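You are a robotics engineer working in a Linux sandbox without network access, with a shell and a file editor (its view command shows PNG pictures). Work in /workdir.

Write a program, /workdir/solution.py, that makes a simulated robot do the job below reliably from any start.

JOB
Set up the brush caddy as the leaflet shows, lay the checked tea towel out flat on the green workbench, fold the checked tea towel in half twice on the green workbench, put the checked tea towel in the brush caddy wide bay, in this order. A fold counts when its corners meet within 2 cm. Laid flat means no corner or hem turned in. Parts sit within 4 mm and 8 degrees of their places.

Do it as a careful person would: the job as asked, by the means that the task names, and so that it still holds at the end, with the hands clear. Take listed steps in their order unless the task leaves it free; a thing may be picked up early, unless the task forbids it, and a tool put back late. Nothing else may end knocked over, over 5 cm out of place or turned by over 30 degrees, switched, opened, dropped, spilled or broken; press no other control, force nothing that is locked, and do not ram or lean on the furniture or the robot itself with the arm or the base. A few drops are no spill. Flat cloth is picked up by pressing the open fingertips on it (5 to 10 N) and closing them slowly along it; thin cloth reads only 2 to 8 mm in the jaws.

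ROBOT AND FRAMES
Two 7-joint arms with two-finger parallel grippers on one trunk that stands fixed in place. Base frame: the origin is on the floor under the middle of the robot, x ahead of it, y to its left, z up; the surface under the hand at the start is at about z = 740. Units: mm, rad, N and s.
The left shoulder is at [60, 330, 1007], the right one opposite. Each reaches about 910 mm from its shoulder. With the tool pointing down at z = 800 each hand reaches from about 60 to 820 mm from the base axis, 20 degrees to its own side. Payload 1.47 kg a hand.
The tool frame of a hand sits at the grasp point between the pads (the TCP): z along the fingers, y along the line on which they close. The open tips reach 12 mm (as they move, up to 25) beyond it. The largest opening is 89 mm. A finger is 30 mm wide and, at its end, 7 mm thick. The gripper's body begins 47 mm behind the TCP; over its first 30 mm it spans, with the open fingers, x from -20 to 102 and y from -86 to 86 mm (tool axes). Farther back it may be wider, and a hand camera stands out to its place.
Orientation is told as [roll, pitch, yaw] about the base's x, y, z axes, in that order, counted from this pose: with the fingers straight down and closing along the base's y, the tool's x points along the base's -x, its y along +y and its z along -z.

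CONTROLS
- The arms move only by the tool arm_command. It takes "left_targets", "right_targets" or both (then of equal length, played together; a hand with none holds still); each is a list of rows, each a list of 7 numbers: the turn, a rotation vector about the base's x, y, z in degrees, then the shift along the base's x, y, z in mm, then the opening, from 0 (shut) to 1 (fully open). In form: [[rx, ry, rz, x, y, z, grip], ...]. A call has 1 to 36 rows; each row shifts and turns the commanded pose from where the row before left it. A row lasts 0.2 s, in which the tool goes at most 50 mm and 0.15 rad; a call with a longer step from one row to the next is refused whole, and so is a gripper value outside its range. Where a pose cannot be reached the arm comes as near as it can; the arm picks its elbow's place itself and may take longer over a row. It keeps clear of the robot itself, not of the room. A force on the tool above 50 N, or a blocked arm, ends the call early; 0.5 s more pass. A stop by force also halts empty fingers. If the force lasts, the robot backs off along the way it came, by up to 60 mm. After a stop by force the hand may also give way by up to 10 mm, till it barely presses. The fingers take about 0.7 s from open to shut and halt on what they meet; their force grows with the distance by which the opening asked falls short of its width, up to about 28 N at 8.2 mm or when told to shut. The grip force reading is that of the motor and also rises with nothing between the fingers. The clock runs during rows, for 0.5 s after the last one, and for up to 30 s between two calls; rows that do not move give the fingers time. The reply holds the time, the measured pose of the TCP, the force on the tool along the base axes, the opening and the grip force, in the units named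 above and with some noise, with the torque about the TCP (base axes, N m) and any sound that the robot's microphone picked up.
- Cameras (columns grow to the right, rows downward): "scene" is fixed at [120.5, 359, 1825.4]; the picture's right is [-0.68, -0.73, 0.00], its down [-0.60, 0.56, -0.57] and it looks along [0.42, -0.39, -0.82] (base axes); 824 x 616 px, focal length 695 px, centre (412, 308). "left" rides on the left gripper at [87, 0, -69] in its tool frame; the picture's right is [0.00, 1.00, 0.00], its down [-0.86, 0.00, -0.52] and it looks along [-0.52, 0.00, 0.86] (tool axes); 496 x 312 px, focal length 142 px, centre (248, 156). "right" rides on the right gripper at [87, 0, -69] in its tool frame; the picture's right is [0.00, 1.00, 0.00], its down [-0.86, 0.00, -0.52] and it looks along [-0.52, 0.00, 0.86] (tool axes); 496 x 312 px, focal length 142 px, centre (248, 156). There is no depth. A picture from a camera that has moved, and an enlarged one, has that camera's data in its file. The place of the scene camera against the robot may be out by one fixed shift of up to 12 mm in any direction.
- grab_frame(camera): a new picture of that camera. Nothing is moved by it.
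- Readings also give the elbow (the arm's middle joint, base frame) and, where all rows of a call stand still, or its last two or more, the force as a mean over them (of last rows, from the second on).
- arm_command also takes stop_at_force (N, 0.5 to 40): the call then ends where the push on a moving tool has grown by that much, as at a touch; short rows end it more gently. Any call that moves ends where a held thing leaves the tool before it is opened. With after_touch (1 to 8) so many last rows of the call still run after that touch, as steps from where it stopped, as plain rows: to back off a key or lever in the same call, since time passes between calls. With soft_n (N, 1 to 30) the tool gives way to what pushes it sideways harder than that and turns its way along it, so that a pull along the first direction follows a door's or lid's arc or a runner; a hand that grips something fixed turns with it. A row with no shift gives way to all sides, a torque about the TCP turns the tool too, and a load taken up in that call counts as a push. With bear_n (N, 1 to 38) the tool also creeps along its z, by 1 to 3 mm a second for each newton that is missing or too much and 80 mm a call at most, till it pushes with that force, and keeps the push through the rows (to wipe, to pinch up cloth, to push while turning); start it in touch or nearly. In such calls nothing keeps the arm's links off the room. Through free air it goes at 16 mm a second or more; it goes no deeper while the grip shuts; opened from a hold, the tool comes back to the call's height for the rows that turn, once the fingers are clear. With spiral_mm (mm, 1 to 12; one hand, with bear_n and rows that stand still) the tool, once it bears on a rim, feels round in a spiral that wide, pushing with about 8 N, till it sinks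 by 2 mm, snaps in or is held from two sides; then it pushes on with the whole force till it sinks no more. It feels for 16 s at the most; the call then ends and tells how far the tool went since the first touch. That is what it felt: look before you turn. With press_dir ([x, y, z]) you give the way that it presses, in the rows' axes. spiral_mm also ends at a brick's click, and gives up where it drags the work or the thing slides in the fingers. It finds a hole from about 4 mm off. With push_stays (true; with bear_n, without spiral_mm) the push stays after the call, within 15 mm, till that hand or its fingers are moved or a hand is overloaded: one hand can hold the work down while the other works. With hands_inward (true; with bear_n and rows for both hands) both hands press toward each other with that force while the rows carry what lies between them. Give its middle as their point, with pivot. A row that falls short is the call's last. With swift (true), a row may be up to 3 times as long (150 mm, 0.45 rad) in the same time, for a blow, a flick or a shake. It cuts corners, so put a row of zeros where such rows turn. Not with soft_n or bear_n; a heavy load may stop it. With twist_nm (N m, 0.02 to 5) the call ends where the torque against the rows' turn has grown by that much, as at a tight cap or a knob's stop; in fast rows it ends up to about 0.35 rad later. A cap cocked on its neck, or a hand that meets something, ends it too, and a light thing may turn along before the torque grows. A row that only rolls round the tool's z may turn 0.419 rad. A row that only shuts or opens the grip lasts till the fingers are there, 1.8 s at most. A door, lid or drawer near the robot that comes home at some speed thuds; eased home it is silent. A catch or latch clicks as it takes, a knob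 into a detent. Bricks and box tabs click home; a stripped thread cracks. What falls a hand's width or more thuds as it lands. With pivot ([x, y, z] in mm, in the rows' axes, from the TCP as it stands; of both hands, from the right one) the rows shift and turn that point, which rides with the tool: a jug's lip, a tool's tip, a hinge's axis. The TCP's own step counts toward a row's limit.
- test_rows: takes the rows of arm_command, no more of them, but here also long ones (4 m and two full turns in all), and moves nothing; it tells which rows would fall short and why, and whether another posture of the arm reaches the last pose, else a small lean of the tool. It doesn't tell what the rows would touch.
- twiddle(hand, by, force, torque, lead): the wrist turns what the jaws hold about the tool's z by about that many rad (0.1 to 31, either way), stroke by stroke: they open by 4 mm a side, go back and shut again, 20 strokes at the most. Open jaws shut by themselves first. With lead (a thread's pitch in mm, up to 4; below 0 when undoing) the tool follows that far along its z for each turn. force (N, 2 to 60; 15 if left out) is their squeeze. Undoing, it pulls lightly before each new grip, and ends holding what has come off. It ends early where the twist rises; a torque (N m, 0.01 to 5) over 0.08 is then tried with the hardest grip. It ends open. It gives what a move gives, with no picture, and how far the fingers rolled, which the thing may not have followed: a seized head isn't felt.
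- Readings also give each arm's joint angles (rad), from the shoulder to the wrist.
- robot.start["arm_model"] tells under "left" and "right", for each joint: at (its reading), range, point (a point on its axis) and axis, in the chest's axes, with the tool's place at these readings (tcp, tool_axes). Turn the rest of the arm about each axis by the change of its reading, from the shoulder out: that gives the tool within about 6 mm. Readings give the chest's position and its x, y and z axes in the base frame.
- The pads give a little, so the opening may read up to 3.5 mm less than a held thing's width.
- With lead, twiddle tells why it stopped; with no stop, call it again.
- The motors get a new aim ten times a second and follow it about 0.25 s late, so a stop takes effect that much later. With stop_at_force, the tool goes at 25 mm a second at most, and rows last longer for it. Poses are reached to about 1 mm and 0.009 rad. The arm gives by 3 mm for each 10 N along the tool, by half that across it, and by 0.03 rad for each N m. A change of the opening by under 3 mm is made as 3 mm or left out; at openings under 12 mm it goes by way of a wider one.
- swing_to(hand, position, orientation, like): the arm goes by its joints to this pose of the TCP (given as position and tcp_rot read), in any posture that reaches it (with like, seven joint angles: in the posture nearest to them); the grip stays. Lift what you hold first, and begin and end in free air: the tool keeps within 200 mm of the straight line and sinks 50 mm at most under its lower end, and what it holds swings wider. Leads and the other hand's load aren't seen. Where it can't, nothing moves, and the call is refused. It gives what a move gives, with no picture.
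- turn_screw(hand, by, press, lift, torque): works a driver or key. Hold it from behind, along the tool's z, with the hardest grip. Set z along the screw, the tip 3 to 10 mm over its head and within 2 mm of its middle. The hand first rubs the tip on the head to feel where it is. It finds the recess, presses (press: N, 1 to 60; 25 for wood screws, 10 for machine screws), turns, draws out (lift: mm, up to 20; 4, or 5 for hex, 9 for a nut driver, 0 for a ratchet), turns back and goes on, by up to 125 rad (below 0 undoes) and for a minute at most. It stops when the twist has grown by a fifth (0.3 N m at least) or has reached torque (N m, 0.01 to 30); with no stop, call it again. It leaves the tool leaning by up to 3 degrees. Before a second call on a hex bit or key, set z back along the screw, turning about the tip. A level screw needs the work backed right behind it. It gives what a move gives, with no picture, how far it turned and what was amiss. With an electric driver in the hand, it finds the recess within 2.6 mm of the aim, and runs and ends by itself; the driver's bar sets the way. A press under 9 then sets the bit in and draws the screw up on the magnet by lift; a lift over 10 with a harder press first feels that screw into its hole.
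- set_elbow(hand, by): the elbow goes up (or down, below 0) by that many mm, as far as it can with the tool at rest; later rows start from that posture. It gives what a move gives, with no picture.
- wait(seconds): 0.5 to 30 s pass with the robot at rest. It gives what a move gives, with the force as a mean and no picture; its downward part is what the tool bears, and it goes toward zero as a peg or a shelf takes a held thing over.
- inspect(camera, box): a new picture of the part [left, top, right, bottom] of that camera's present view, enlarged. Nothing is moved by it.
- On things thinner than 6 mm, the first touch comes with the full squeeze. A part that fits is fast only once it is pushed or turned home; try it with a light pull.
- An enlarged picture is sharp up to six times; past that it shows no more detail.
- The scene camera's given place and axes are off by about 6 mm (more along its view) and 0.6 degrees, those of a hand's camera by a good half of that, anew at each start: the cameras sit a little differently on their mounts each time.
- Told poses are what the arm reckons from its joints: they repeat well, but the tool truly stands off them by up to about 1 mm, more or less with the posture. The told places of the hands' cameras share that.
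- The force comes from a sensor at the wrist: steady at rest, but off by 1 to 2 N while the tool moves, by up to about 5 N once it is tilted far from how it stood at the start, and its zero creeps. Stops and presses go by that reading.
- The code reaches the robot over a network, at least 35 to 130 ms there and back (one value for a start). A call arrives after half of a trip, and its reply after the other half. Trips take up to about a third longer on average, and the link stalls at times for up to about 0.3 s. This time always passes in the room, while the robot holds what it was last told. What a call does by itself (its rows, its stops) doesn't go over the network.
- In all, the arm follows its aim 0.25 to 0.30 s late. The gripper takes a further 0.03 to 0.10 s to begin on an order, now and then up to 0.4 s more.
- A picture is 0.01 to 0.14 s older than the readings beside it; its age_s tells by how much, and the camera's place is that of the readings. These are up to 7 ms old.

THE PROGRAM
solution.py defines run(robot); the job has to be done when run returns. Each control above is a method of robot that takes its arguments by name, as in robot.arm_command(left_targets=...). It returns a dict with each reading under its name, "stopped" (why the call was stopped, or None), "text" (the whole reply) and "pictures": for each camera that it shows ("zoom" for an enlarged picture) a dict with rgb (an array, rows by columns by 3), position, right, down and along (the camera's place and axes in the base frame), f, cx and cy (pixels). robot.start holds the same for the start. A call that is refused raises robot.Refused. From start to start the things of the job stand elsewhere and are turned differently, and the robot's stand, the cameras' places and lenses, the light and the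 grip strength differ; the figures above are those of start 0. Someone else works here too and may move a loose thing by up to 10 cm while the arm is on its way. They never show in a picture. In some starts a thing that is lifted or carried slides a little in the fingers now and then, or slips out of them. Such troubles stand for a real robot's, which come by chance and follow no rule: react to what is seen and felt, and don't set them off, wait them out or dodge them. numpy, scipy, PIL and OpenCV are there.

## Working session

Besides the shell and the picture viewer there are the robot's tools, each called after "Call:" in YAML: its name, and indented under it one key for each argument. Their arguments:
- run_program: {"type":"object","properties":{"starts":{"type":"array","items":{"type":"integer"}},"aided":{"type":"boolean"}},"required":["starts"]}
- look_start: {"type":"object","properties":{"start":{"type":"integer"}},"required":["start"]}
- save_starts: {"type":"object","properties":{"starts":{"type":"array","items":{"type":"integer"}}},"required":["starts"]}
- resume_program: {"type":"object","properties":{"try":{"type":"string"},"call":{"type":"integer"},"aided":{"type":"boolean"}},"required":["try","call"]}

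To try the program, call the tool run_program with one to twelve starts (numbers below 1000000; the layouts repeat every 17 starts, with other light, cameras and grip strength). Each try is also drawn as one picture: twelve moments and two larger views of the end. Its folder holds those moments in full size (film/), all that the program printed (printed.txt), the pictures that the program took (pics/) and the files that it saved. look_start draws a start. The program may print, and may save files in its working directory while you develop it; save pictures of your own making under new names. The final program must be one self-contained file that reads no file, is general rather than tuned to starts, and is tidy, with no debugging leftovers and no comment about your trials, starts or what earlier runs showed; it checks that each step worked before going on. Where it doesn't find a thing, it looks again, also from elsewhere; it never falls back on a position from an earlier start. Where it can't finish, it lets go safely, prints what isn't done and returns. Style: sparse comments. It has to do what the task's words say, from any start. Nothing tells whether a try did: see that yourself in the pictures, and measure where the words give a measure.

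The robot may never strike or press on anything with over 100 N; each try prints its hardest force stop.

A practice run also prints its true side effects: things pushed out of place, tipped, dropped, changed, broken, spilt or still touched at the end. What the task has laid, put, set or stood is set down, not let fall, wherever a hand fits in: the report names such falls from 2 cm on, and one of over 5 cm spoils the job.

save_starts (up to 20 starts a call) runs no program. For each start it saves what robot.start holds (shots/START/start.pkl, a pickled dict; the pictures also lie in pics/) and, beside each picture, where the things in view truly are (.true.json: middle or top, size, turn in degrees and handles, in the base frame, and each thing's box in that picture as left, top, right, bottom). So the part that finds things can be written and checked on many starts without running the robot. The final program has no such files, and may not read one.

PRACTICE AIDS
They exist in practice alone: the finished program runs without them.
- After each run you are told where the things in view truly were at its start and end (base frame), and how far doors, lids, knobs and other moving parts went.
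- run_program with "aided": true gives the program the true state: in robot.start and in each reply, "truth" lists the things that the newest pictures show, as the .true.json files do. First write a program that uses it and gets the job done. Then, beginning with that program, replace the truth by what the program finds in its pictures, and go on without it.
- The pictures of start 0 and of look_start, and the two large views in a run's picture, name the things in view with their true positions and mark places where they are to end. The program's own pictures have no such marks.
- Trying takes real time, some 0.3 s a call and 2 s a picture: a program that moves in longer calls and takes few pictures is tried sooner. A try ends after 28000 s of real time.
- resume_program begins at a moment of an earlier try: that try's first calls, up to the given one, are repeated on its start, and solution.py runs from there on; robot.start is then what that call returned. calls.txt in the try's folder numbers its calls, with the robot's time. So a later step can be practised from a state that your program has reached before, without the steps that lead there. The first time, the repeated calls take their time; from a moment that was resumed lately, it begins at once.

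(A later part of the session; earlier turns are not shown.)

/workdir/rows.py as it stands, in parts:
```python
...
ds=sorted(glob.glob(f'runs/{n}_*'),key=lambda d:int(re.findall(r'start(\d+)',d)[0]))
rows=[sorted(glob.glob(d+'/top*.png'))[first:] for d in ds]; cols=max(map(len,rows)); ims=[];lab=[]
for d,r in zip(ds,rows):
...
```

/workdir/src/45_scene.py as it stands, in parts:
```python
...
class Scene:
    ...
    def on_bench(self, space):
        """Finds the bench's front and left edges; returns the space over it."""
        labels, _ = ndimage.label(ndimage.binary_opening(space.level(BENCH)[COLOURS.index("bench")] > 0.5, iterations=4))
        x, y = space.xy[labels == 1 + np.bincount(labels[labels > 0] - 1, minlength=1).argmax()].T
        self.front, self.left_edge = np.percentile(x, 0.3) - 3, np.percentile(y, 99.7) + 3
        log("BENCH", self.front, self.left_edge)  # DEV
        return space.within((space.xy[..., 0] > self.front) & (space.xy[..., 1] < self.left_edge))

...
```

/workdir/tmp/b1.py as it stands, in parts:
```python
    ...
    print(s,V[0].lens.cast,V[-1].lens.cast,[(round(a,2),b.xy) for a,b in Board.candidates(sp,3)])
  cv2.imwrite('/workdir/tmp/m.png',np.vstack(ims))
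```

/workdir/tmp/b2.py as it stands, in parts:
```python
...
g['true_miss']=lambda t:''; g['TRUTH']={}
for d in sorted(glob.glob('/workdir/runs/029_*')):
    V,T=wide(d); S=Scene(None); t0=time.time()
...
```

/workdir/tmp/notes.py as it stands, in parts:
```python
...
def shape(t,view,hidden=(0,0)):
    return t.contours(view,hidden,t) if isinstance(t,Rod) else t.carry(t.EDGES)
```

```bash
cd /workdir && sed -i 's/np.percentile(x, 0.3) - 3, np.percentile(y, 99.7) + 3/np.percentile(x, 0.3) + 1, np.percentile(y, 99.7) - 3/' src/45_scene.py && ls -d runs/02[0-3]* && cat montage.py && cat > tops.py <<'E'
import sys,glob,cv2,numpy as np
"""tops.py run [first last] : one row of top views per start"""
rows=[]; H=int(sys.argv[2]) if len(sys.argv)>2 else 170; N=int(sys.argv[3]) if len(sys.argv)>3 else 7
for d in sorted(glob.glob('/workdir/runs/'+sys.argv[1]+'*')):
    ims=[]
    for f in sorted(glob.glob(d+'/top*.png')):
        im=cv2.imread(f); s=min(H/im.shape[0],H*1.35/im.shape[1]); im=cv2.resize(im,None,fx=s,fy=s,interpolation=cv2.INTER_AREA)
        c=np.zeros((H,int(H*1.35)+2,3),np.uint8); c[:im.shape[0],:im.shape[1]]=im; ims.append(c)
    if not ims: continue
    cv2.putText(ims[0],d.split('start')[-1],(2,16),0,.6,(255,255,255),2)
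    for i in range(0,len(ims),N):
        r=ims[i:i+N]; rows.append(np.hstack(r+[ims[0]*0]*(N-len(r))))
cv2.imwrite('/workdir/tmp/m.png',np.vstack(rows))
E
python3 tops.py 023 175 7; grep -h "Error\|^SPAN\|^KITE" runs/023*/log.txt | cut -c1-90 | head -50
```

```text
runs/020_start12
runs/021_start1
runs/021_start12
runs/021_start14
runs/021_start3
runs/021_start5
runs/021_start8
runs/022_start10
runs/022_start14
runs/022_start15
runs/022_start16
runs/022_start3
runs/022_start5
runs/023_start11
runs/023_start14
runs/023_start3
runs/023_start5
runs/023_start7
runs/023_start9
import sys,cv2,numpy as np
def montage(files,out,cols,scale=1.0,labels=None):
    ims=[cv2.imread(f) if isinstance(f,str) else f for f in files]
    ims=[cv2.resize(i,None,fx=scale,fy=scale,interpolation=cv2.INTER_AREA if scale<1 else cv2.INTER_CUBIC) for i in ims]
    h=max(i.shape[0] for i in ims);w=max(i.shape[1] for i in ims)
    rows=(len(ims)+cols-1)//cols
    M=np.zeros((rows*h,cols*w,3),np.uint8)
    for k,i in enumerate(ims):
        r,c=divmod(k,cols);M[r*h:r*h+i.shape[0],c*w:c*w+i.shape[1]]=i
        cv2.putText(M,str(labels[k] if labels else k),(c*w+4,r*h+16),0,0.55,(0,255,255),2)
    cv2.imwrite(out,M)
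if __name__=='__main__':
    montage(sys.argv[4:],sys.argv[1],int(sys.argv[2]),float(sys.argv[3]),[f.split('/')[-1][:-4] for f in sys.argv[4:]])
KITE [366.5, -318.6] [450.1, -652.5] 344.25 [488.6, -593.8]
Error the towel slipped out
KITE [381.6, -308.2] [498.1, -612.6] 325.92 [484.9, -542.7]
SPAN 297.52
SPAN 146.22
Error the towel is out of reach
KITE [330.1, -404.3] [411.7, -785.7] 389.97 [426.2, -711.2]
SPAN 325.08
SPAN 207.85
SPAN 243.87
Error the towel is out of reach
KITE [367.2, -323.4] [442.1, -694.8] 378.89 [446.6, -624.6]
SPAN 351.85
SPAN 248.61
Error the towel slipped out
KITE [305.4, -424.1] [394.2, -768.7] 355.79 [415.1, -697.3]
SPAN 313.57
SPAN 244.42
Error the towel is out of reach
KITE [383.5, -296.6] [443.4, -634.8] 343.4 [461.7, -585.3]
SPAN 305.79
SPAN 242.37
Error the towel is out of reach
KITE [371.4, -293.6] [464.7, -714.8] 431.38 [476.6, -639.7]
SPAN 373.95
SPAN 237.31
SPAN 259.01
SPAN 271.45
```

View /workdir/tmp/m.png

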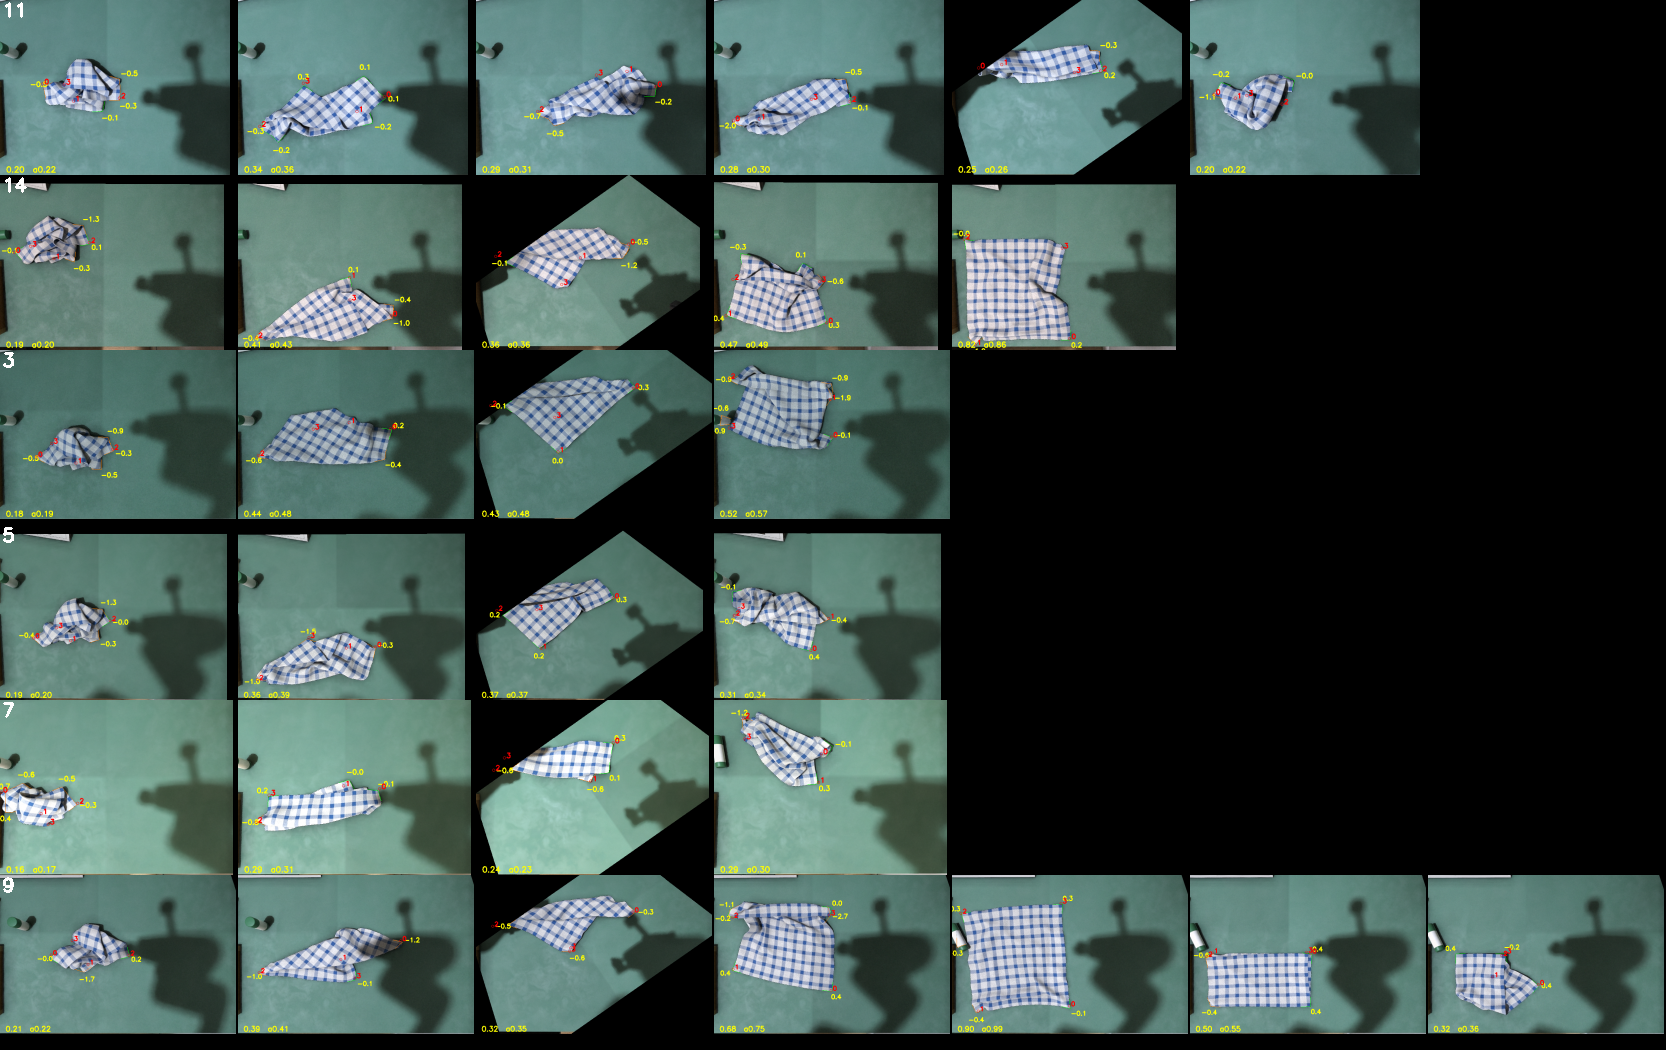

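```bash
cd /workdir && tail -32 runs/023_start9/calls.txt | cut -c1-120; grep "^TOWEL\|^PINCH" runs/023_start9/log.txt | tail -9; cat build.py
```

```text
102 214.0 s arm_command
103 215.3 s arm_command
104 218.7 s arm_command
105 221.1 s arm_command
106 222.2 s arm_command
107 224.9 s arm_command
108 225.9 s arm_command
109 225.9 s grab_frame
110 229.6 s arm_command
111 232.0 s arm_command
112 235.3 s arm_command
113 236.1 s arm_command
114 239.3 s arm_command
115 239.3 s inspect
116 239.4 s inspect
117 239.4 s inspect
118 239.5 s inspect
119 241.7 s arm_command
120 242.9 s arm_command
121 244.3 s arm_command
122 247.9 s arm_command
123 251.1 s arm_command
124 252.7 s wait
125 252.7 s grab_frame
126 256.0 s arm_command
127 258.4 s arm_command
128 259.2 s arm_command
129 262.0 s arm_command
130 262.1 s inspect
131 262.1 s inspect
132 262.2 s inspect
133 262.3 s inspect
TOWEL [[394, -573, 1068], [403, -294, 1035], [421, -265, 805], [451, -554, 789]] 0.14 1070.0 [281.0, 233.0, 291.0, 285.0]
TOWEL [[276, -576, 751], [261, -306, 743], [550, -255, 743], [580, -551, 748]] 0.9 757.0 [271.0, 293.0, 298.0, 305.0]
PINCH right [421.7, -550.0] -85.99 0 2.4 766.3
PINCH left [403.9, -296.1] 94.01 0 7.9 766.9
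TOWEL [[435, -589, 769], [444, -300, 767], [452, -283, 777], [458, -579, 774]] 0.08 925.0 [289.0, 21.0, 296.0, 26.0]
TOWEL [[432, -586, 741], [433, -295, 746], [423, -278, 748], [435, -574, 752]] 0.5 752.0 [291.0, 20.0, 296.0, 17.0]
PINCH right [352.5, -432.0] 180.0 0 2.4 766.5
TOWEL [[380, -568, 741], [363, -421, 742], [422, -466, 780], [387, -519, 775]] 0.17 932.0 [148.0, 83.0, 64.0, 60.0]
TOWEL [[339, -555, 741], [362, -420, 742], [425, -447, 745], [432, -458, 766]] 0.32 773.0 [137.0, 69.0, 25.0, 137.0]
import sys,glob
dev='--final' not in sys.argv
extra=[a for a in sys.argv[1:] if not a.startswith('--')]
text=''.join(open(f).read() for f in sorted(glob.glob('/workdir/src/*.py'))+extra)
if not dev: text=''.join(l for l in text.splitlines(True) if not l.rstrip().endswith('# DEV'))
compile(text,'solution.py','exec')
open('/workdir/solution.py','w').write(text.rstrip()+'\n')
print(len(text.splitlines()),'lines')
```

```bash
cd /workdir; ls; wc -l src/*.py; ls exp; ls runs | tail -40
```

```text
build.py
devlib.py
exp
last.sh
lastn.sh
mock.py
montage.py
pics
rows.py
runs
shots
solution.py
src
start0
t_kin.py
tmp
tops.py
tops.sh
   73 src/00_head.py
   51 src/01_dev.py
  143 src/05_view.py
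   62 src/10_kin.py
  235 src/20_motion.py
   98 src/30_seen.py
  304 src/35_things.py
   71 src/40_vantage.py
  123 src/45_scene.py
  115 src/50_grasp.py
  277 src/55_assembly.py
  122 src/60_towel_seen.py
  196 src/70_towel.py
 1870 total
a1.py
base0.py
c2.py
common.py
e1.py
e2.py
k1.py
k2.py
leaf.json
s1.py
s2.py
t1.py
t10.py
t11.py
t2.py
t3.py
t4.py
t5.py
t6.py
t7.py
t8.py
t9.py
025_start18
025_start19
025_start21
025_start22
025_start24
025_start26
025_start27
025_start28
025_start29
025_start30
025_start31
025_start32
026_start34
026_start36
026_start38
026_start39
026_start44
026_start45
026_start46
026_start47
027_start0
027_start13
027_start3
027_start5
028_start0
028_start13
028_start3
028_start5
029_start51
029_start52
029_start53
029_start55
029_start56
029_start59
029_start60
029_start61
029_start62
029_start63
029_start65
029_start67
```

```bash
cd /workdir; cat src/00_head.py src/01_dev.py src/20_motion.py
```

```text
"""Sets up the brush caddy, then spreads, folds and stows the tea towel. Units: mm, degrees, N."""
import copy

import cv2
import numpy as np
from scipy import ndimage
from scipy.optimize import least_squares
from scipy.spatial.transform import Rotation
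from scipy.special import expit

UP = np.array([0.0, 0.0, 1.0])
TOOL_DOWN = np.diag([-1.0, 1.0, -1.0])
FULL_OPENING = 88.8
CAMERA = np.array([87.0, 0.0, -69.0])


class Failed(Exception):
    """A step that did not work."""


def norm(v):
    return float(np.linalg.norm(v))


def unit(v):
    v = np.asarray(v, float)
    return v / max(norm(v), 1e-9)


def at(xy, z):
    return np.array([xy[0], xy[1], z], float)


def heading(v):
    return float(np.degrees(np.arctan2(v[1], v[0])))


def direction(angle):
    return np.array([np.cos(np.radians(angle)), np.sin(np.radians(angle))])


def perp(v):
    return np.array([-v[1], v[0]])


def wrap(angle, period=360.0):
    return (angle + period / 2) % period - period / 2


def turn(axis, angle):
    return cv2.Rodrigues(unit(axis) * np.radians(angle))[0]


def rotvec(R):
    return Rotation.from_matrix(R).as_rotvec()


def tool(yaw, pitch=0.0, roll=0.0):
    """Fingers down, the camera behind them as seen along yaw; pitch swings the tips forward, roll to the left."""
    return turn(UP, yaw) @ turn([0, 1, 0], -pitch) @ turn([1, 0, 0], roll) @ TOOL_DOWN


def split_pose(R):
    """An orientation as a lean of the fingers from the vertical (rotation vector) and a yaw."""
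    axis = np.cross(-UP, R[:, 2])
    lean = unit(axis) * np.arctan2(norm(axis), -R[2, 2])
    return lean, heading(-(cv2.Rodrigues(-lean)[0] @ R)[:, 0])


def join_pose(lean, yaw):
    return cv2.Rodrigues(np.asarray(lean, float))[0] @ tool(yaw)


import time, pickle, json  # DEV
T0 = time.time()  # DEV
LOG = open("log.txt", "a")  # DEV
TRUTH = {}  # DEV
COUNT = [0]  # DEV
def log(*a):  # DEV
    print(*[np.round(x, 1).tolist() if isinstance(x, np.ndarray) else (round(float(x), 2) if isinstance(x, (float, np.floating)) else x) for x in a], file=LOG, flush=True)  # DEV
def log_reply(r, rows, options):  # DEV
    extra = [l for l in r["text"].split("\n") if not l.startswith(("left_", "right_", "chest", "clock", "head")) and "joints allow" not in l]  # DEV
    for h in rows:  # DEV
        s = h.side  # DEV
        log("   .", r["clock"], "rt%d" % (time.time() - T0), s[0], len(rows[h]), r[s + "_position"], "y%.0f l%.0f j3 %.1f" % (split_pose(h.R)[1], np.degrees(norm(split_pose(h.R)[0])), h.q[2]), "F", r[s + "_wrist_force"], "g", r[s + "_opening"], r[s + "_grip_force"], options or "", " | ".join(extra)[:300])  # DEV
def note_truth(reply, data, camera, rig):  # DEV
    COUNT[0] += 1  # DEV
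    if "truth" in reply:  # DEV
        TRUTH["all"] = reply["truth"]  # DEV
        for t in reply["truth"]: TRUTH[t["name"]] = t  # DEV
    with open("views.pkl", "ab") as f:  # DEV
        pickle.dump(dict(n=COUNT[0], camera=camera, data={k: v for k, v in data.items() if k != "rgb"}, truth=reply.get("truth"), clock=rig.reply["clock"], tag=TRUTH.get("tag"), mount=rig.hands[camera].lens.error.copy() if camera in rig.hands else None, state={k: v for k, v in rig.reply.items() if k.startswith(("left_", "right_"))}), f)  # DEV
def true_towel():  # DEV
    t = TRUTH.get("checked tea towel")  # DEV
    if t is None: return None, 0  # DEV
    C = np.array(t["own_corners"])  # DEV
    log("TOWEL", C.astype(int).tolist(), t["lies_open"], t["top_z"], np.linalg.norm(C - np.roll(C, -1, 0), axis=1).round())  # DEV
    return C, t["lies_open"]  # DEV
def draw_cloth(cl, C=None, label="", marks=()):  # DEV
    im = np.uint8(cl.plan.rgb[..., ::-1]).copy(); px = lambda xy: tuple(int(round(a)) for a in (cl.plan.origin - xy[:2])[::-1])  # DEV
    if cl.found:  # DEV
        for p in cl.outline[::4]: cv2.circle(im, px(p), 0, (0, 0, 0), 1)  # DEV
        for c in cl.corners:  # DEV
            for h in c.hems: cv2.line(im, px(c.tip), px(c.tip + h * 28), (0, 255, 0) if c.score > -0.3 else (0, 128, 255), 1)  # DEV
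            cv2.putText(im, "%.1f" % c.score, px(c.tip - c.inward * 22 + [-5, 15]), 0, 0.6, (0, 255, 255), 2)  # DEV
    if C is not None:  # DEV
        for k, c in enumerate(C): cv2.circle(im, px(c), 4, (0, 0, 255), 1); cv2.putText(im, str(k), px(c + [0, -5, 0]), 0, 0.6, (0, 0, 255), 2)  # DEV
    for m in marks: cv2.drawMarker(im, px(m), (255, 0, 255), 0, 14, 2)  # DEV
    cv2.putText(im, label, (5, im.shape[0] - 8), 0, 0.7, (0, 255, 255), 2)  # DEV
    return im  # DEV
SHOTS = [0]  # DEV
def note_cloth(cl, label=""):  # DEV
    C, o = true_towel(); SHOTS[0] += 1  # DEV
    cv2.imwrite("top%02d.png" % SHOTS[0], draw_cloth(cl, C, "%s %.2f %s" % (TRUTH.get("label", ""), o, label + (" a%.2f" % (cl.area / 87500) if cl.found else ""))))  # DEV
def note_air(self):  # DEV
    self.rig.picture("right"); log("AIR", self.left.p, self.right.p, self.left.opening, self.right.opening); true_towel()  # DEV
def true_miss(thing):  # DEV
    same = [t for t in TRUTH.get("all") or [] if t["name"].replace(" stencil", "").replace("caddy handle", "handle") == thing.name]  # DEV
    c = thing.centre + (45 * UP if thing.name == "handle" else 0)  # DEV
    if not same: return "?"  # DEV
    t = min(same, key=lambda t: norm(c - t["centre"]))  # DEV
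    return "miss %s tilt %s yaw %s" % (np.round(c - t["centre"], 1).tolist(), t.get("tilt"), t.get("yaw"))  # DEV
def note(**k):  # DEV
    with open("notes.pkl", "ab") as f: pickle.dump(dict(n=COUNT[0], **{a: (b.__dict__ if hasattr(b, "__dict__") else b) for a, b in k.items()}), f)  # DEV
# ---------------------------------------------------------------- motion

class Hand:
    """One arm with its gripper and camera."""

    def __init__(self, rig, side):
        self.rig, self.side = rig, side
        self.chain = Chain(rig.reply, side)
        self.grip = FULL_OPENING if self.opening > 85 else self.opening
        self.grip = 0.0 if self.read("grip_force") > 15 else self.grip  # DEV
        self.lens = Lens()

    def read(self, name):
        return self.rig.reply[f"{self.side}_{name}"]

    @property
    def p(self):
        return np.array(self.read("position"), float)

    @property
    def R(self):
        return Rotation.from_euler("xyz", self.read("tcp_rot")).as_matrix() @ TOOL_DOWN

    @property
    def yaw(self):
        return split_pose(self.R)[1]

    @property
    def q(self):
        return np.array(self.read("joint angles"), float)

    @property
    def opening(self):
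        return float(self.read("opening"))

    @property
    def force(self):
        return np.array(self.rig.reply.get(f"{self.side}_mean force", self.read("wrist_force")), float)

    @property
    def moment(self):
        return np.array(self.read("moment"), float)

    def bearing(self, p):
        return heading(np.asarray(p)[:2] - self.chain.shoulder[:2])

    def reaches(self, p, R):
        return self.chain.solve(np.asarray(p, float), R) is not None

    def leaning(self, p, R, pivot, rise=0.0):
        """The pose leant about a pivot just enough to reach it, and that much higher."""
        axis = at(-perp(direction(self.bearing(pivot))), 0)
        far = norm(pivot[:2] - self.chain.shoulder[:2]) > 450
        for angle in range(0, 67, 3) if far else range(0, -31, -3):
            lean = turn(axis, angle)
            pose = pivot + lean @ (p - pivot), lean @ R
            if self.reaches(*pose) and (not rise or self.reaches(pose[0] + rise * UP, pose[1])):
                break
        return pose

    def pose(self, p, yaw, rise=0.0):
        """A pose at p with the fingers as nearly down as the arm's reach allows."""
        p = np.asarray(p, float)
        return self.leaning(p, tool(yaw), p, rise)

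    def farthest(self, y, z, yaw):
        """The largest x that the hand reaches at y and z."""
        x = 760.0
        while x > 300 and not self.reaches(*self.pose([x, y, z], yaw)):
            x -= 20
        return x

    def allows(self, p, yaw):
        """The yaw nearest to the one given that the wrist can take at p."""
        off = wrap(yaw - self.bearing(p))
        return yaw - off + np.copysign(max(abs(off), 24), off)

    def leg(self, start, end, q, speed, spin):
        """Poses along a straight line, turning the way round that the wrist allows."""
        (p0, R0), (p1, R1) = start, end
        (lean0, yaw0), (lean1, yaw1) = split_pose(R0), split_pose(R1)
        short = wrap(yaw1 - yaw0)
        best = None
        for swing in (short, short - np.copysign(360, short)):
            angle = abs(swing) + np.degrees(norm(lean1 - lean0))
            n = max(1, int(np.ceil(max(norm(p1 - p0) / speed, angle / spin) - 1e-6)))
            poses = [(p0 + (p1 - p0) * s, join_pose(lean0 + (lean1 - lean0) * s, yaw0 + swing * s))
                     for s in np.arange(1, n + 1) / n]
            now, slack = q, 1.0
            for pose in poses:
                after = self.chain.track(now, *pose)
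                now = now if after is None else after
                slack = min(slack, np.pi - 0.09 - np.abs(now[[4, 6]]).max())
            if best is None or slack > max(best[0] + 0.05, -0.02):
                best = slack, poses, now
            if slack > -0.02:
                break
        return best[1], best[2]

    def path(self, *stops, speed=45.0, spin=8.0):
        """The poses, row by row, through the stops: points, or (point, orientation) pairs."""
        poses, q = [(self.p, self.R)], self.chain.posture(self.p, self.R)
        if q is None:
            q = self.q
        q[6] = self.q[6] + wrap(q[6] - self.q[6], 2 * np.pi)
        for stop in stops:
            p, R = stop if isinstance(stop, tuple) else (stop, poses[-1][1])
            more, q = self.leg(poses[-1], (np.asarray(p, float), R), q, speed, spin)
            poses += more
        return poses

    def rows(self, *stops, speed=45.0, spin=8.0, grip=None):
        if grip is not None:
            self.grip = grip
        poses = self.path(*stops, speed=speed, spin=spin)
        return [self.row(b[0] - a[0], np.degrees(rotvec(b[1] @ a[1].T))) for a, b in zip(poses, poses[1:])]

    def row(self, shift=(0, 0, 0), spin=(0, 0, 0)):
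        return [*map(float, spin), *map(float, shift), float(np.clip(self.grip / FULL_OPENING, 0, 1))]

    def play(self, rows, **options):
        return self.rig.play({self: rows}, **options)

    def move(self, *stops, speed=45.0, spin=8.0, grip=None, **options):
        return self.play(self.rows(*stops, speed=speed, spin=spin, grip=grip), **options)

    def travel(self, p, R):
        """Goes to a pose in free air, by a swing of the whole arm where straight rows will not do."""
        self.move((p, R))
        if abs(self.q[2]) > 0.6:
            self.raise_elbow()
        if not self.is_at(p, R):
            self.move((p, R))
        if not self.is_at(p, R):
            self.move(self.leaning(at(self.p, max(self.p[2], BENCH + 280)), self.R, self.p))
            self.swing(*self.leaning(at(p, max(p[2], BENCH + 280)), R, p))
            self.move((p, R))
        if not self.is_at(p, R):
            raise Failed(f"the {self.side} hand did not get to its place")

    def raise_elbow(self):
        try:
            self.rig.reply = self.rig.robot.set_elbow(hand=self.side, by=200)
        except self.rig.robot.Refused as e:
            log("elbow refused", e)  # DEV
            return
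        log_reply(self.rig.reply, {self: []}, {"elbow": self.q.tolist()})  # DEV

    def is_at(self, p, R):
        return norm(self.p - p) < 5 and norm(rotvec(R @ self.R.T)) < 0.06

    def swing(self, p, R, swivel=0.0):
        """Goes through free air into the elbow-up posture for a pose."""
        like = self.chain.solve(p, R, swivel)
        like = self.chain.solve(p, R) if like is None else like
        if like is None:
            return False
        try:
            self.rig.reply = self.rig.robot.swing_to(
                hand=self.side, position=[float(x) for x in p], like=[float(x) for x in like],
                orientation=[float(x) for x in Rotation.from_matrix(R @ TOOL_DOWN).as_euler("xyz")])
        except self.rig.robot.Refused as e:
            log("swing refused", e)  # DEV
            return False
        log_reply(self.rig.reply, {self: []}, {"swing": self.q.tolist()})  # DEV
        return True

    def shift(self, by, speed=45.0, **options):
        n = max(1, int(np.ceil(norm(by) / speed)))
        return self.play([self.row(np.asarray(by, float) / n)] * n, **options)

    def grip_rows(self, opening, steps=1):
        rows = []
        for self.grip in np.linspace(min(self.grip, self.opening) if opening < self.grip else self.opening,
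                                     opening, steps + 1)[1:]:
            rows.append(self.row())
        return rows

    def set_grip(self, opening, steps=1):
        return self.play(self.grip_rows(opening, steps) + [self.row()])

    def picture(self, box=None):
        return self.rig.picture(self.side, box)


class Rig:
    """The robot with its latest readings."""

    def __init__(self, robot):
        self.robot, self.reply = robot, robot.start
        self.left, self.right = Hand(self, "left"), Hand(self, "right")
        self.hands = {"left": self.left, "right": self.right}

    def play(self, rows, **options):
        """Plays the rows of one or both hands; returns why they were cut short, if they were."""
        n = max(len(r) for r in rows.values())
        rows = {hand: r + [hand.row()] * (n - len(r)) for hand, r in rows.items()}
        for i in range(0, n, 36):
            self.reply = self.robot.arm_command(**{f"{h.side}_targets": r[i:i + 36] for h, r in rows.items()}, **options)
            log_reply(self.reply, rows, options)  # DEV
            if self.reply["stopped"]:
                return self.reply["stopped"]
        return None

    def together(self, *stops, speed=40.0, **options):
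        """Takes both hands through stops, each a pair (left, right) of (point, yaw); they lean as their reach needs."""
        hands = self.left, self.right
        rows, poses = {h: [] for h in hands}, [(h.p, h.R) for h in hands]
        now = [(p, split_pose(R)[1]) for p, R in poses]
        for stop in stops:
            pieces = int(np.ceil(max(norm(b[0] - a[0]) for a, b in zip(now, stop)) / (3 * speed) + 1e-6))
            for s in np.arange(1, pieces + 1) / pieces:
                goals = [h.pose(a[0] + s * (b[0] - a[0]), a[1] + s * wrap(b[1] - a[1])) for h, a, b in zip(hands, now, stop)]
                steps = [(b[0] - a[0], np.degrees(rotvec(b[1] @ a[1].T))) for a, b in zip(poses, goals)]
                n = int(np.ceil(max(max(norm(shift) / speed, norm(spin) / 8, 0.5) for shift, spin in steps)))
                for hand, (shift, spin) in zip(hands, steps):
                    rows[hand] += [hand.row(shift / n, spin / n)] * n
                poses = goals
            now = stop
        stopped = self.play(rows, **options)
        return not stopped and all(norm(h.p - pose[0]) < 15 for h, pose in zip(hands, poses))

    def wait(self, seconds=0.5):
        self.reply = self.robot.wait(seconds=seconds)

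    def picture(self, camera, box=None):
        if box is None:
            reply = self.robot.grab_frame(camera=camera)
        else:
            reply = self.robot.inspect(camera=camera, box=[int(b) for b in box])
        data = reply["pictures"][camera if box is None else "zoom"]
        note_truth(reply, data, camera, self)  # DEV
        return View(data, self.hands[camera].lens if camera in self.hands else None)
```

```bash
cd /workdir; cat src/60_towel_seen.py src/70_towel.py
```

```text
# ---------------------------------------------------------------- seeing the towel

class Plan:
    """Pictures laid out on a level plane at 1 mm a pixel; rows run along -x and columns along -y."""

    def __init__(self, views, low, high, z):
        self.origin = np.array(high, float)
        rows, cols = np.ceil(self.origin - low).astype(int)
        self.xy = self.origin - np.stack(np.mgrid[:rows, :cols], -1)
        points = np.concatenate([self.xy, np.full((rows, cols, 1), z)], -1)
        total, weight = np.zeros((rows, cols, 3), np.float32), np.zeros((rows, cols), np.float32)
        for view in views:
            uv = view.project(points).astype(np.float32)
            border = np.minimum(uv, np.float32([view.width - 1, view.height - 1]) - uv).min(-1)
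            w = np.clip(border / 10, 0, 1)
            total += w[..., None] * cv2.remap(view.rgb, uv[..., 0], uv[..., 1], cv2.INTER_LINEAR)
            weight += w
        self.seen = weight > 0.05
        self.rgb = total / np.maximum(weight, 1e-3)[..., None]

    def sample(self, image, xy):
        index = self.origin - np.asarray(xy, float)
        return ndimage.map_coordinates(image, [index[..., 0], index[..., 1]], order=1, mode="nearest")


def disc(radius):
    return cv2.getStructuringElement(cv2.MORPH_ELLIPSE, (2 * radius + 1,) * 2)


def fit_line(points):
    centre = points.mean(0)
    _, s, vt = np.linalg.svd(points - centre, full_matrices=False)
    along = vt[0] * np.sign(vt[0] @ (points[-1] - points[0]))
    return centre, along, s[1] / np.sqrt(len(points))


def crossing(p, u, q, v):
    return p + u * np.linalg.solve(np.array([u, -v]).T, q - p)[0]


class Corner:
    def __init__(self, tip, hems, score):
        self.tip, self.hems, self.score = tip, hems, score
        self.inward = unit(hems[0] + hems[1])


class Cloth:
    """The towel as seen from above: its outline and the corners that lie free."""

    def __init__(self, plan, allowed):
        self.plan = plan
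        green, self.blue = chroma(cv2.GaussianBlur(plan.rgb, (0, 0), 0.8))
        allowed = allowed & plan.seen
        bench = allowed & (green > 0.6 * np.percentile(green[allowed], 70))
        level, cast = np.median(green[bench]), np.median(self.blue[bench])
        self.grey = np.log(cv2.GaussianBlur(plan.rgb[..., 0], (0, 0), 0.8) + 6)
        checks = self.blue - ndimage.median_filter(self.blue[::4, ::4], 9).repeat(4, 0).repeat(4, 1)[
            :green.shape[0], :green.shape[1]] > 0.22
        mask = allowed & (green < 0.42 * level) & (self.blue > cast - 0.75)
        mask = cv2.morphologyEx(np.uint8(mask), cv2.MORPH_OPEN, disc(2))
        labels, n = ndimage.label(cv2.morphologyEx(mask, cv2.MORPH_CLOSE, disc(2)))
        votes = np.bincount(labels[checks & (ndimage.binary_erosion(mask, iterations=3))], minlength=n + 1)
        votes[0] = 0
        self.found = votes.max() > 150
        if not self.found:
            return
        self.mask = ndimage.binary_fill_holes(labels == votes.argmax())
        self.area = float(self.mask.sum())
        self.centre = plan.xy[self.mask].mean(0)
        self.outline = self.trace()
        self.corners = self.find_corners()

    def trace(self):
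        """The outline, anticlockwise, a point each millimetre."""
        contour = max(cv2.findContours(np.uint8(self.mask), cv2.RETR_EXTERNAL, cv2.CHAIN_APPROX_NONE)[0], key=len)
        points = ndimage.gaussian_filter1d(self.plan.origin - contour[:, 0, ::-1], 1.5, axis=0, mode="wrap")
        if cv2.contourArea(np.float32(points), True) < 0:
            points = points[::-1]
        points = np.vstack([points, points[:1]])
        run = np.r_[0, np.cumsum(np.linalg.norm(np.diff(points, axis=0), axis=1))]
        steps = np.arange(0, run[-1], 1.0)
        return np.stack([np.interp(steps, run, points[:, 0]), np.interp(steps, run, points[:, 1])], 1)

    def weave(self, tip, hems, size=30):
        """How well the checks near a corner run along its two hems, from -1 to 1."""
        a, b = np.mgrid[3:size + 3, 3:size + 3]
        patch = self.plan.sample(self.grey, tip + a[..., None] * hems[0] + b[..., None] * hems[1])
        slope = np.gradient(patch, axis=0) + 1j * np.gradient(patch, axis=1)
        return float(np.real(slope ** 4 / (np.abs(slope) ** 2 + 1e-9)).sum() / (np.abs(slope) ** 2).sum())

    def find_corners(self):
        line, n = self.outline, len(self.outline)
        before, after = line - np.roll(line, 12, 0), np.roll(line, -12, 0) - line
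        bend = np.degrees(np.arctan2(before[:, 0] * after[:, 1] - before[:, 1] * after[:, 0], (before * after).sum(1)))
        corners = []
        for i in np.flatnonzero((bend > 50) & (bend == ndimage.maximum_filter1d(bend, 25, mode="wrap"))):
            (p, u, e0), (q, v, e1) = (fit_line(line[(i + s * np.arange(4, 30)) % n]) for s in (1, -1))
            angle = np.degrees(np.arccos(u @ v))
            if not 45 < angle < 130:
                continue
            tip = crossing(p, u, q, v)
            score = self.weave(tip, (u, v)) - abs(angle - 90) / 70 - 0.2 * (e0 + e1) - max(0, norm(tip - line[i]) - 3) / 12
            corners.append(Corner(tip if norm(tip - line[i]) < 6 else line[i], (u, v), score))
        return sorted(corners, key=lambda c: -c.score)

    def corner_near(self, xy, within):
        near = [c for c in self.corners if norm(c.tip - xy) < within]
        return max(near, key=lambda c: c.score - norm(c.tip - xy) / (2 * within)) if near else None

    def point(self, way):
        """The tip that lies farthest that way, and the direction from it into the cloth."""
        tip = self.outline[np.argmax(self.outline @ way)]
        corner = self.corner_near(tip, 12)
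        if corner and corner.score > -0.4:
            return corner.tip, corner.inward
        return tip, unit(self.plan.xy[self.mask & (np.linalg.norm(self.plan.xy - tip, axis=-1) < 45)].mean(0) - tip)

    def farthest_from(self, xy):
        return self.outline[np.argmax(np.linalg.norm(self.outline - xy, axis=1))]



# ---------------------------------------------------------------- handling the towel

INSET = 25


class Towel:
    """Works in the free part of the bench, between the caddy and the right wall."""

    def __init__(self, rig, front, wall, caddy_end, back, top):
        self.rig, self.left, self.right = rig, rig.left, rig.right
        self.front, self.wall, self.side, self.back, self.top = front, wall, caddy_end, back, top
        self.home = np.array([max(front + 35, min(back - 330, 310)), min(caddy_end - 55, -300)])
        self.low = top + 26

    def look(self, xy=None, height=470, yaw=180):
        hand = self.right
        centre = self.home + [150, -220] if xy is None else xy
        R = tool(yaw, -13)
        p = at(centre, self.top + height) - R @ CAMERA
        if hand.p[2] < self.top + 160:
            hand.move(hand.pose(at(hand.p, self.top + 160), hand.yaw))
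        hand.move((p, R), grip=FULL_OPENING)
        views = [hand.picture([u, v, u + 149, v + 94]) for u in (100, 247) for v in (0, 90)]
        plan = Plan(views, (self.front - 10, self.wall + 15), (min(self.home[0] + 440, self.back + 40), self.side + 10), self.top + 2)
        cloth = Cloth(plan, (np.abs(plan.xy[..., 0] - (self.front + self.back + 3) / 2) < (self.back - self.front - 3) / 2) & (plan.xy[..., 1] < self.side - 3))
        note_cloth(cloth)  # DEV
        return cloth

    def pinch(self, hand, xy, yaw, inward):
        """Gathers a ridge of cloth between the fingertips, which stay level; after a miss, farther inward."""
        yaw = hand.allows(xy, yaw)
        for pitch in sorted(range(-45, 46, 3), key=abs):
            R = tool(yaw, pitch)
            if hand.reaches(at(xy, self.low - 6), R) and hand.reaches(at(xy, self.low + 100), R):
                break
        xy = xy + inward * min(abs(pitch), 7)
        above = at(xy, self.low + 100)
        hand.move((above, R), grip=46)
        if hand is self.right and not -0.1 < hand.q[2] < 0.8:
            hand.swing(above, R, 0.4)
        for deeper, opening in ((0, 46), (9, 56)):
            goal = at(xy + deeper * inward, self.low + 9)
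            hand.move(goal, grip=opening)
            if norm(hand.p - goal) > 6 and hand.p[2] > self.low + 30:
                raise Failed("the towel is out of reach")
            hand.shift([0, 0, -22], stop_at_force=2.5)
            hand.play([hand.row()] * 2 + hand.grip_rows(0, 6) + [hand.row()], bear_n=7, press_dir=[0, 0, -1])
            log("PINCH", hand.side, xy, yaw, pitch, hand.opening, hand.p[2])  # DEV
            if hand.opening > 0.5:
                return
            hand.play([hand.row(20 * UP)] + hand.grip_rows(56))
        raise Failed("the fingers missed the towel")

    def pinch_corner(self, hand, tip, inward):
        self.pinch(hand, tip + INSET * inward, heading(-inward), inward)

    def release(self, *hands, smooth=False):
        """Sets the pinches down; the opening fingers may smooth them out."""
        for hand in hands if smooth else ():
            hand.shift([0, 0, self.low - 8 - hand.p[2]], speed=20, stop_at_force=2.5)
            hand.play([hand.row()] + hand.grip_rows(46, 4) + [hand.row()], bear_n=3, press_dir=[0, 0, -1])
        self.rig.play({h: h.grip_rows(46, 1 if smooth else 3) + h.rows(h.p + 20 * UP, h.pose(h.p + 100 * UP, h.yaw))
                       for h in hands})

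    def park_left(self):
        hand = self.left
        hand.move(hand.pose(at(hand.p + [40, 60, 0], max(hand.p[2], self.top + 250)), hand.yaw),
                  hand.pose([400, 20, self.top + 320], 110))

    def shake(self, hands, times=3, by=110):
        self.rig.play({h: [h.row([0, 0, by]), h.row([0, 0, -by])] * times + [h.row()] * 3 for h in hands}, swift=True)

    def stretch(self, span, x, z, yaws):
        """Lifts what both hands hold and draws it taut along y; returns the span."""
        left, right, y = self.left, self.right, self.home[1]
        apart = unit(at(right.p - left.p, 0))
        lift = [(h.p + [0, 0, 110] + s * 12 * apart, h.yaw) for h, s in ((left, 1), (right, -1))]
        self.rig.together(lift, ((at((x, y), z), yaws[0]), (at((x, y - span + 40), z), yaws[1])))
        self.rig.play({left: left.rows(left.pose(left.p, yaws[0], 125)),
                       right: right.rows((right.p, right.pose(right.p - [0, 70, 0], yaws[1], 125)[1]))})
        if not right.shift([0, -110, 0], speed=20, stop_at_force=3):
            raise Failed("the towel slipped out")
        right.shift([0, 8, 0])
        log("SPAN", norm(left.p - right.p))  # DEV
        return norm(left.p - right.p)

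    def lay_kite(self, corner):
        """Hangs the towel from one corner and lays it out with that corner where the left hand can take it."""
        hand = self.right
        self.pinch_corner(hand, corner.tip, corner.inward)
        way, end = direction(103), self.home - [0, 10]
        end[0] = np.clip(self.left.chain.shoulder[0] + np.sqrt(max(775 ** 2 - (330 - end[1]) ** 2, 0)), end[0] + 15, 390)
        hand.move(at(hand.p, self.top + 200), hand.pose(at(end - 330 * way, self.top + 440), 105, 125))
        self.shake([hand])
        hand.move(hand.pose(at(end - 420 * way, self.top + 430), 105), hand.pose(at(end - 370 * way, self.top + 385), 105),
                  hand.pose(at(end - 30 * way, self.low + 25), 105), hand.pose(at(end, self.low + 4), 105), speed=40)
        self.release(hand, smooth=True)

    def lay_triangle(self, cloth):
        """Hangs the kite from its head and a hem near its tail, so that a side corner comes to lie free."""
        left, right = self.left, self.right
        tip, inward = cloth.point(direction(105))
        tail = cloth.farthest_from(tip)
        i = np.argmin(np.linalg.norm(cloth.outline - tail, axis=1))
        p, along, _ = fit_line(cloth.outline[(i + np.arange(60, 90)) % len(cloth.outline)])
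        p = p + 16 * perp(along)
        log("KITE", tip, tail, norm(tail - tip), p)  # DEV
        self.pinch(right, p, heading(tip - p), perp(along))
        self.pinch(left, tip + INSET * inward, float(np.clip(heading(-inward) % 360, 95, 120)), inward)
        x, y = self.home
        span = self.stretch(360, x + 100, self.top + 300, (95, 90))
        self.shake([left, right])
        note_air(self)  # DEV
        room = min(left.farthest(y, self.top + 110, 100) - x, 220)
        swing = np.degrees(np.arcsin((260 - room) / 250))
        stops = []
        for ahead, angle, heights in ((20, 0, (290, 290)), (20 + room / 2, swing * 0.6, (185, 170)), (room, swing, (100, 35))):
            a, flat = np.array([x + ahead, y]), np.sqrt(span ** 2 - (heights[0] - heights[1]) ** 2) - 4
            stops.append(((at(a, self.top + heights[0]), 92 + angle),
                          (at(a + flat * direction(angle - 90), self.top + heights[1]), 90 + angle)))
        self.rig.together(*stops, speed=40)
        self.release(right)

    def take_side_corner(self):
        a = self.left.p[:2]
        cloth = self.look(a + [-70, -250], 330, 215)
        tip, inward = cloth.point(unit(perp(cloth.farthest_from(a) - a)) * -1)
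        if not 100 < norm(tip - a) < 320:
            raise Failed("no corner came free")
        self.pinch_corner(self.right, tip, inward)

    def take_near_corners(self, cloth):
        for hand, angle in ((self.right, 225), (self.left, 135)):
            self.pinch_corner(hand, *cloth.point(direction(angle)))

    def pair(self, span, ahead, height, yaw):
        x, y = self.home
        return (at((x + ahead, y), self.top + height), 180 - yaw), (at((x + ahead, y - span), self.top + height), 180 + yaw)

    def hang(self):
        span = self.stretch(265, self.home[0] + 110, self.top + 335, (115, 245))
        self.shake([self.left, self.right])
        note_air(self)  # DEV
        return span

    def lay_toward(self, span):
        """Lays the hanging towel out with the held hem near the robot."""
        room = min(self.left.farthest(self.home[1], self.top + 315, 115), self.back - 35, self.home[0] + 300) - self.home[0]
        log("ROOM", room)  # DEV
        self.rig.together(self.pair(span, room, 320, 65), self.pair(span, 25, 55, 55), self.pair(span, 0, 32, 50), speed=40)
        self.release(self.right, self.left, smooth=True)
        self.park_left()

    def lay_away(self, span):
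        """Lays it out with the free hem near the robot."""
        room = min(self.left.farthest(self.home[1], self.top + 35, 95), self.back - 70, self.home[0] + 290) - self.home[0]
        log("ROOM", room)  # DEV
        self.rig.together(self.pair(span, 0, 325, 70), self.pair(span, room - 10, 325 - room, 85),
                          self.pair(span, room, 35, 85), speed=40)
        self.release(self.right, self.left)
        self.park_left()

    def fold_across(self, cloth):
        """Lifts the towel by the middles of its side hems and lays both halves down together."""
        far_left, near_left, near_right, far_right = (cloth.point(direction(a))[0] for a in (45, 135, 225, 315))
        middles = (far_left + near_left) / 2, (far_right + near_right) / 2
        across = unit(middles[1] - middles[0])
        self.pinch(self.right, middles[1] - 18 * across, heading(across), -across)
        self.pinch(self.left, middles[0] + 18 * across, heading(-across), across)
        span = self.stretch(norm(middles[1] - middles[0]) - 15, self.home[0] + 150, self.top + 200, (90, 270))
        note_air(self)  # DEV
        self.rig.together(self.pair(span, 165, 190, 90), self.pair(span, 15, 45, 90), self.pair(span, 0, 30, 90), speed=30)
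        self.release(self.right, self.left)
        self.park_left()

    def fold_along(self, cloth):
        """Lifts the strip by its middle and lays both halves down together."""
        hand = self.right
        centre, size, angle = cv2.minAreaRect(np.float32(cloth.outline))
        centre, along = np.array(centre), direction(angle + 90 * (size[1] > size[0]))
        along *= np.sign(along[1])
        self.pinch(hand, centre, heading(perp(along)), np.zeros(2))
        hand.move(at(centre, self.top + 120), at(centre - 60 * along, self.top + 205), speed=25)
        self.rig.wait(1)
        note_air(self)  # DEV
        hand.move(at(centre + 90 * along, self.top + 50), at(centre + 110 * along, self.top + 32), speed=30)
        self.release(hand)

    def let_go(self):
        for hand in (self.right, self.left):
            if hand.grip == 0 and hand.p[2] > self.low + 30:
                hand.move(hand.pose(at(hand.p, self.low + 15), hand.yaw))
        self.release(*[h for h in (self.right, self.left) if h.p[2] < self.low + 100 or h.grip == 0] or [self.right])
        self.park_left()
```

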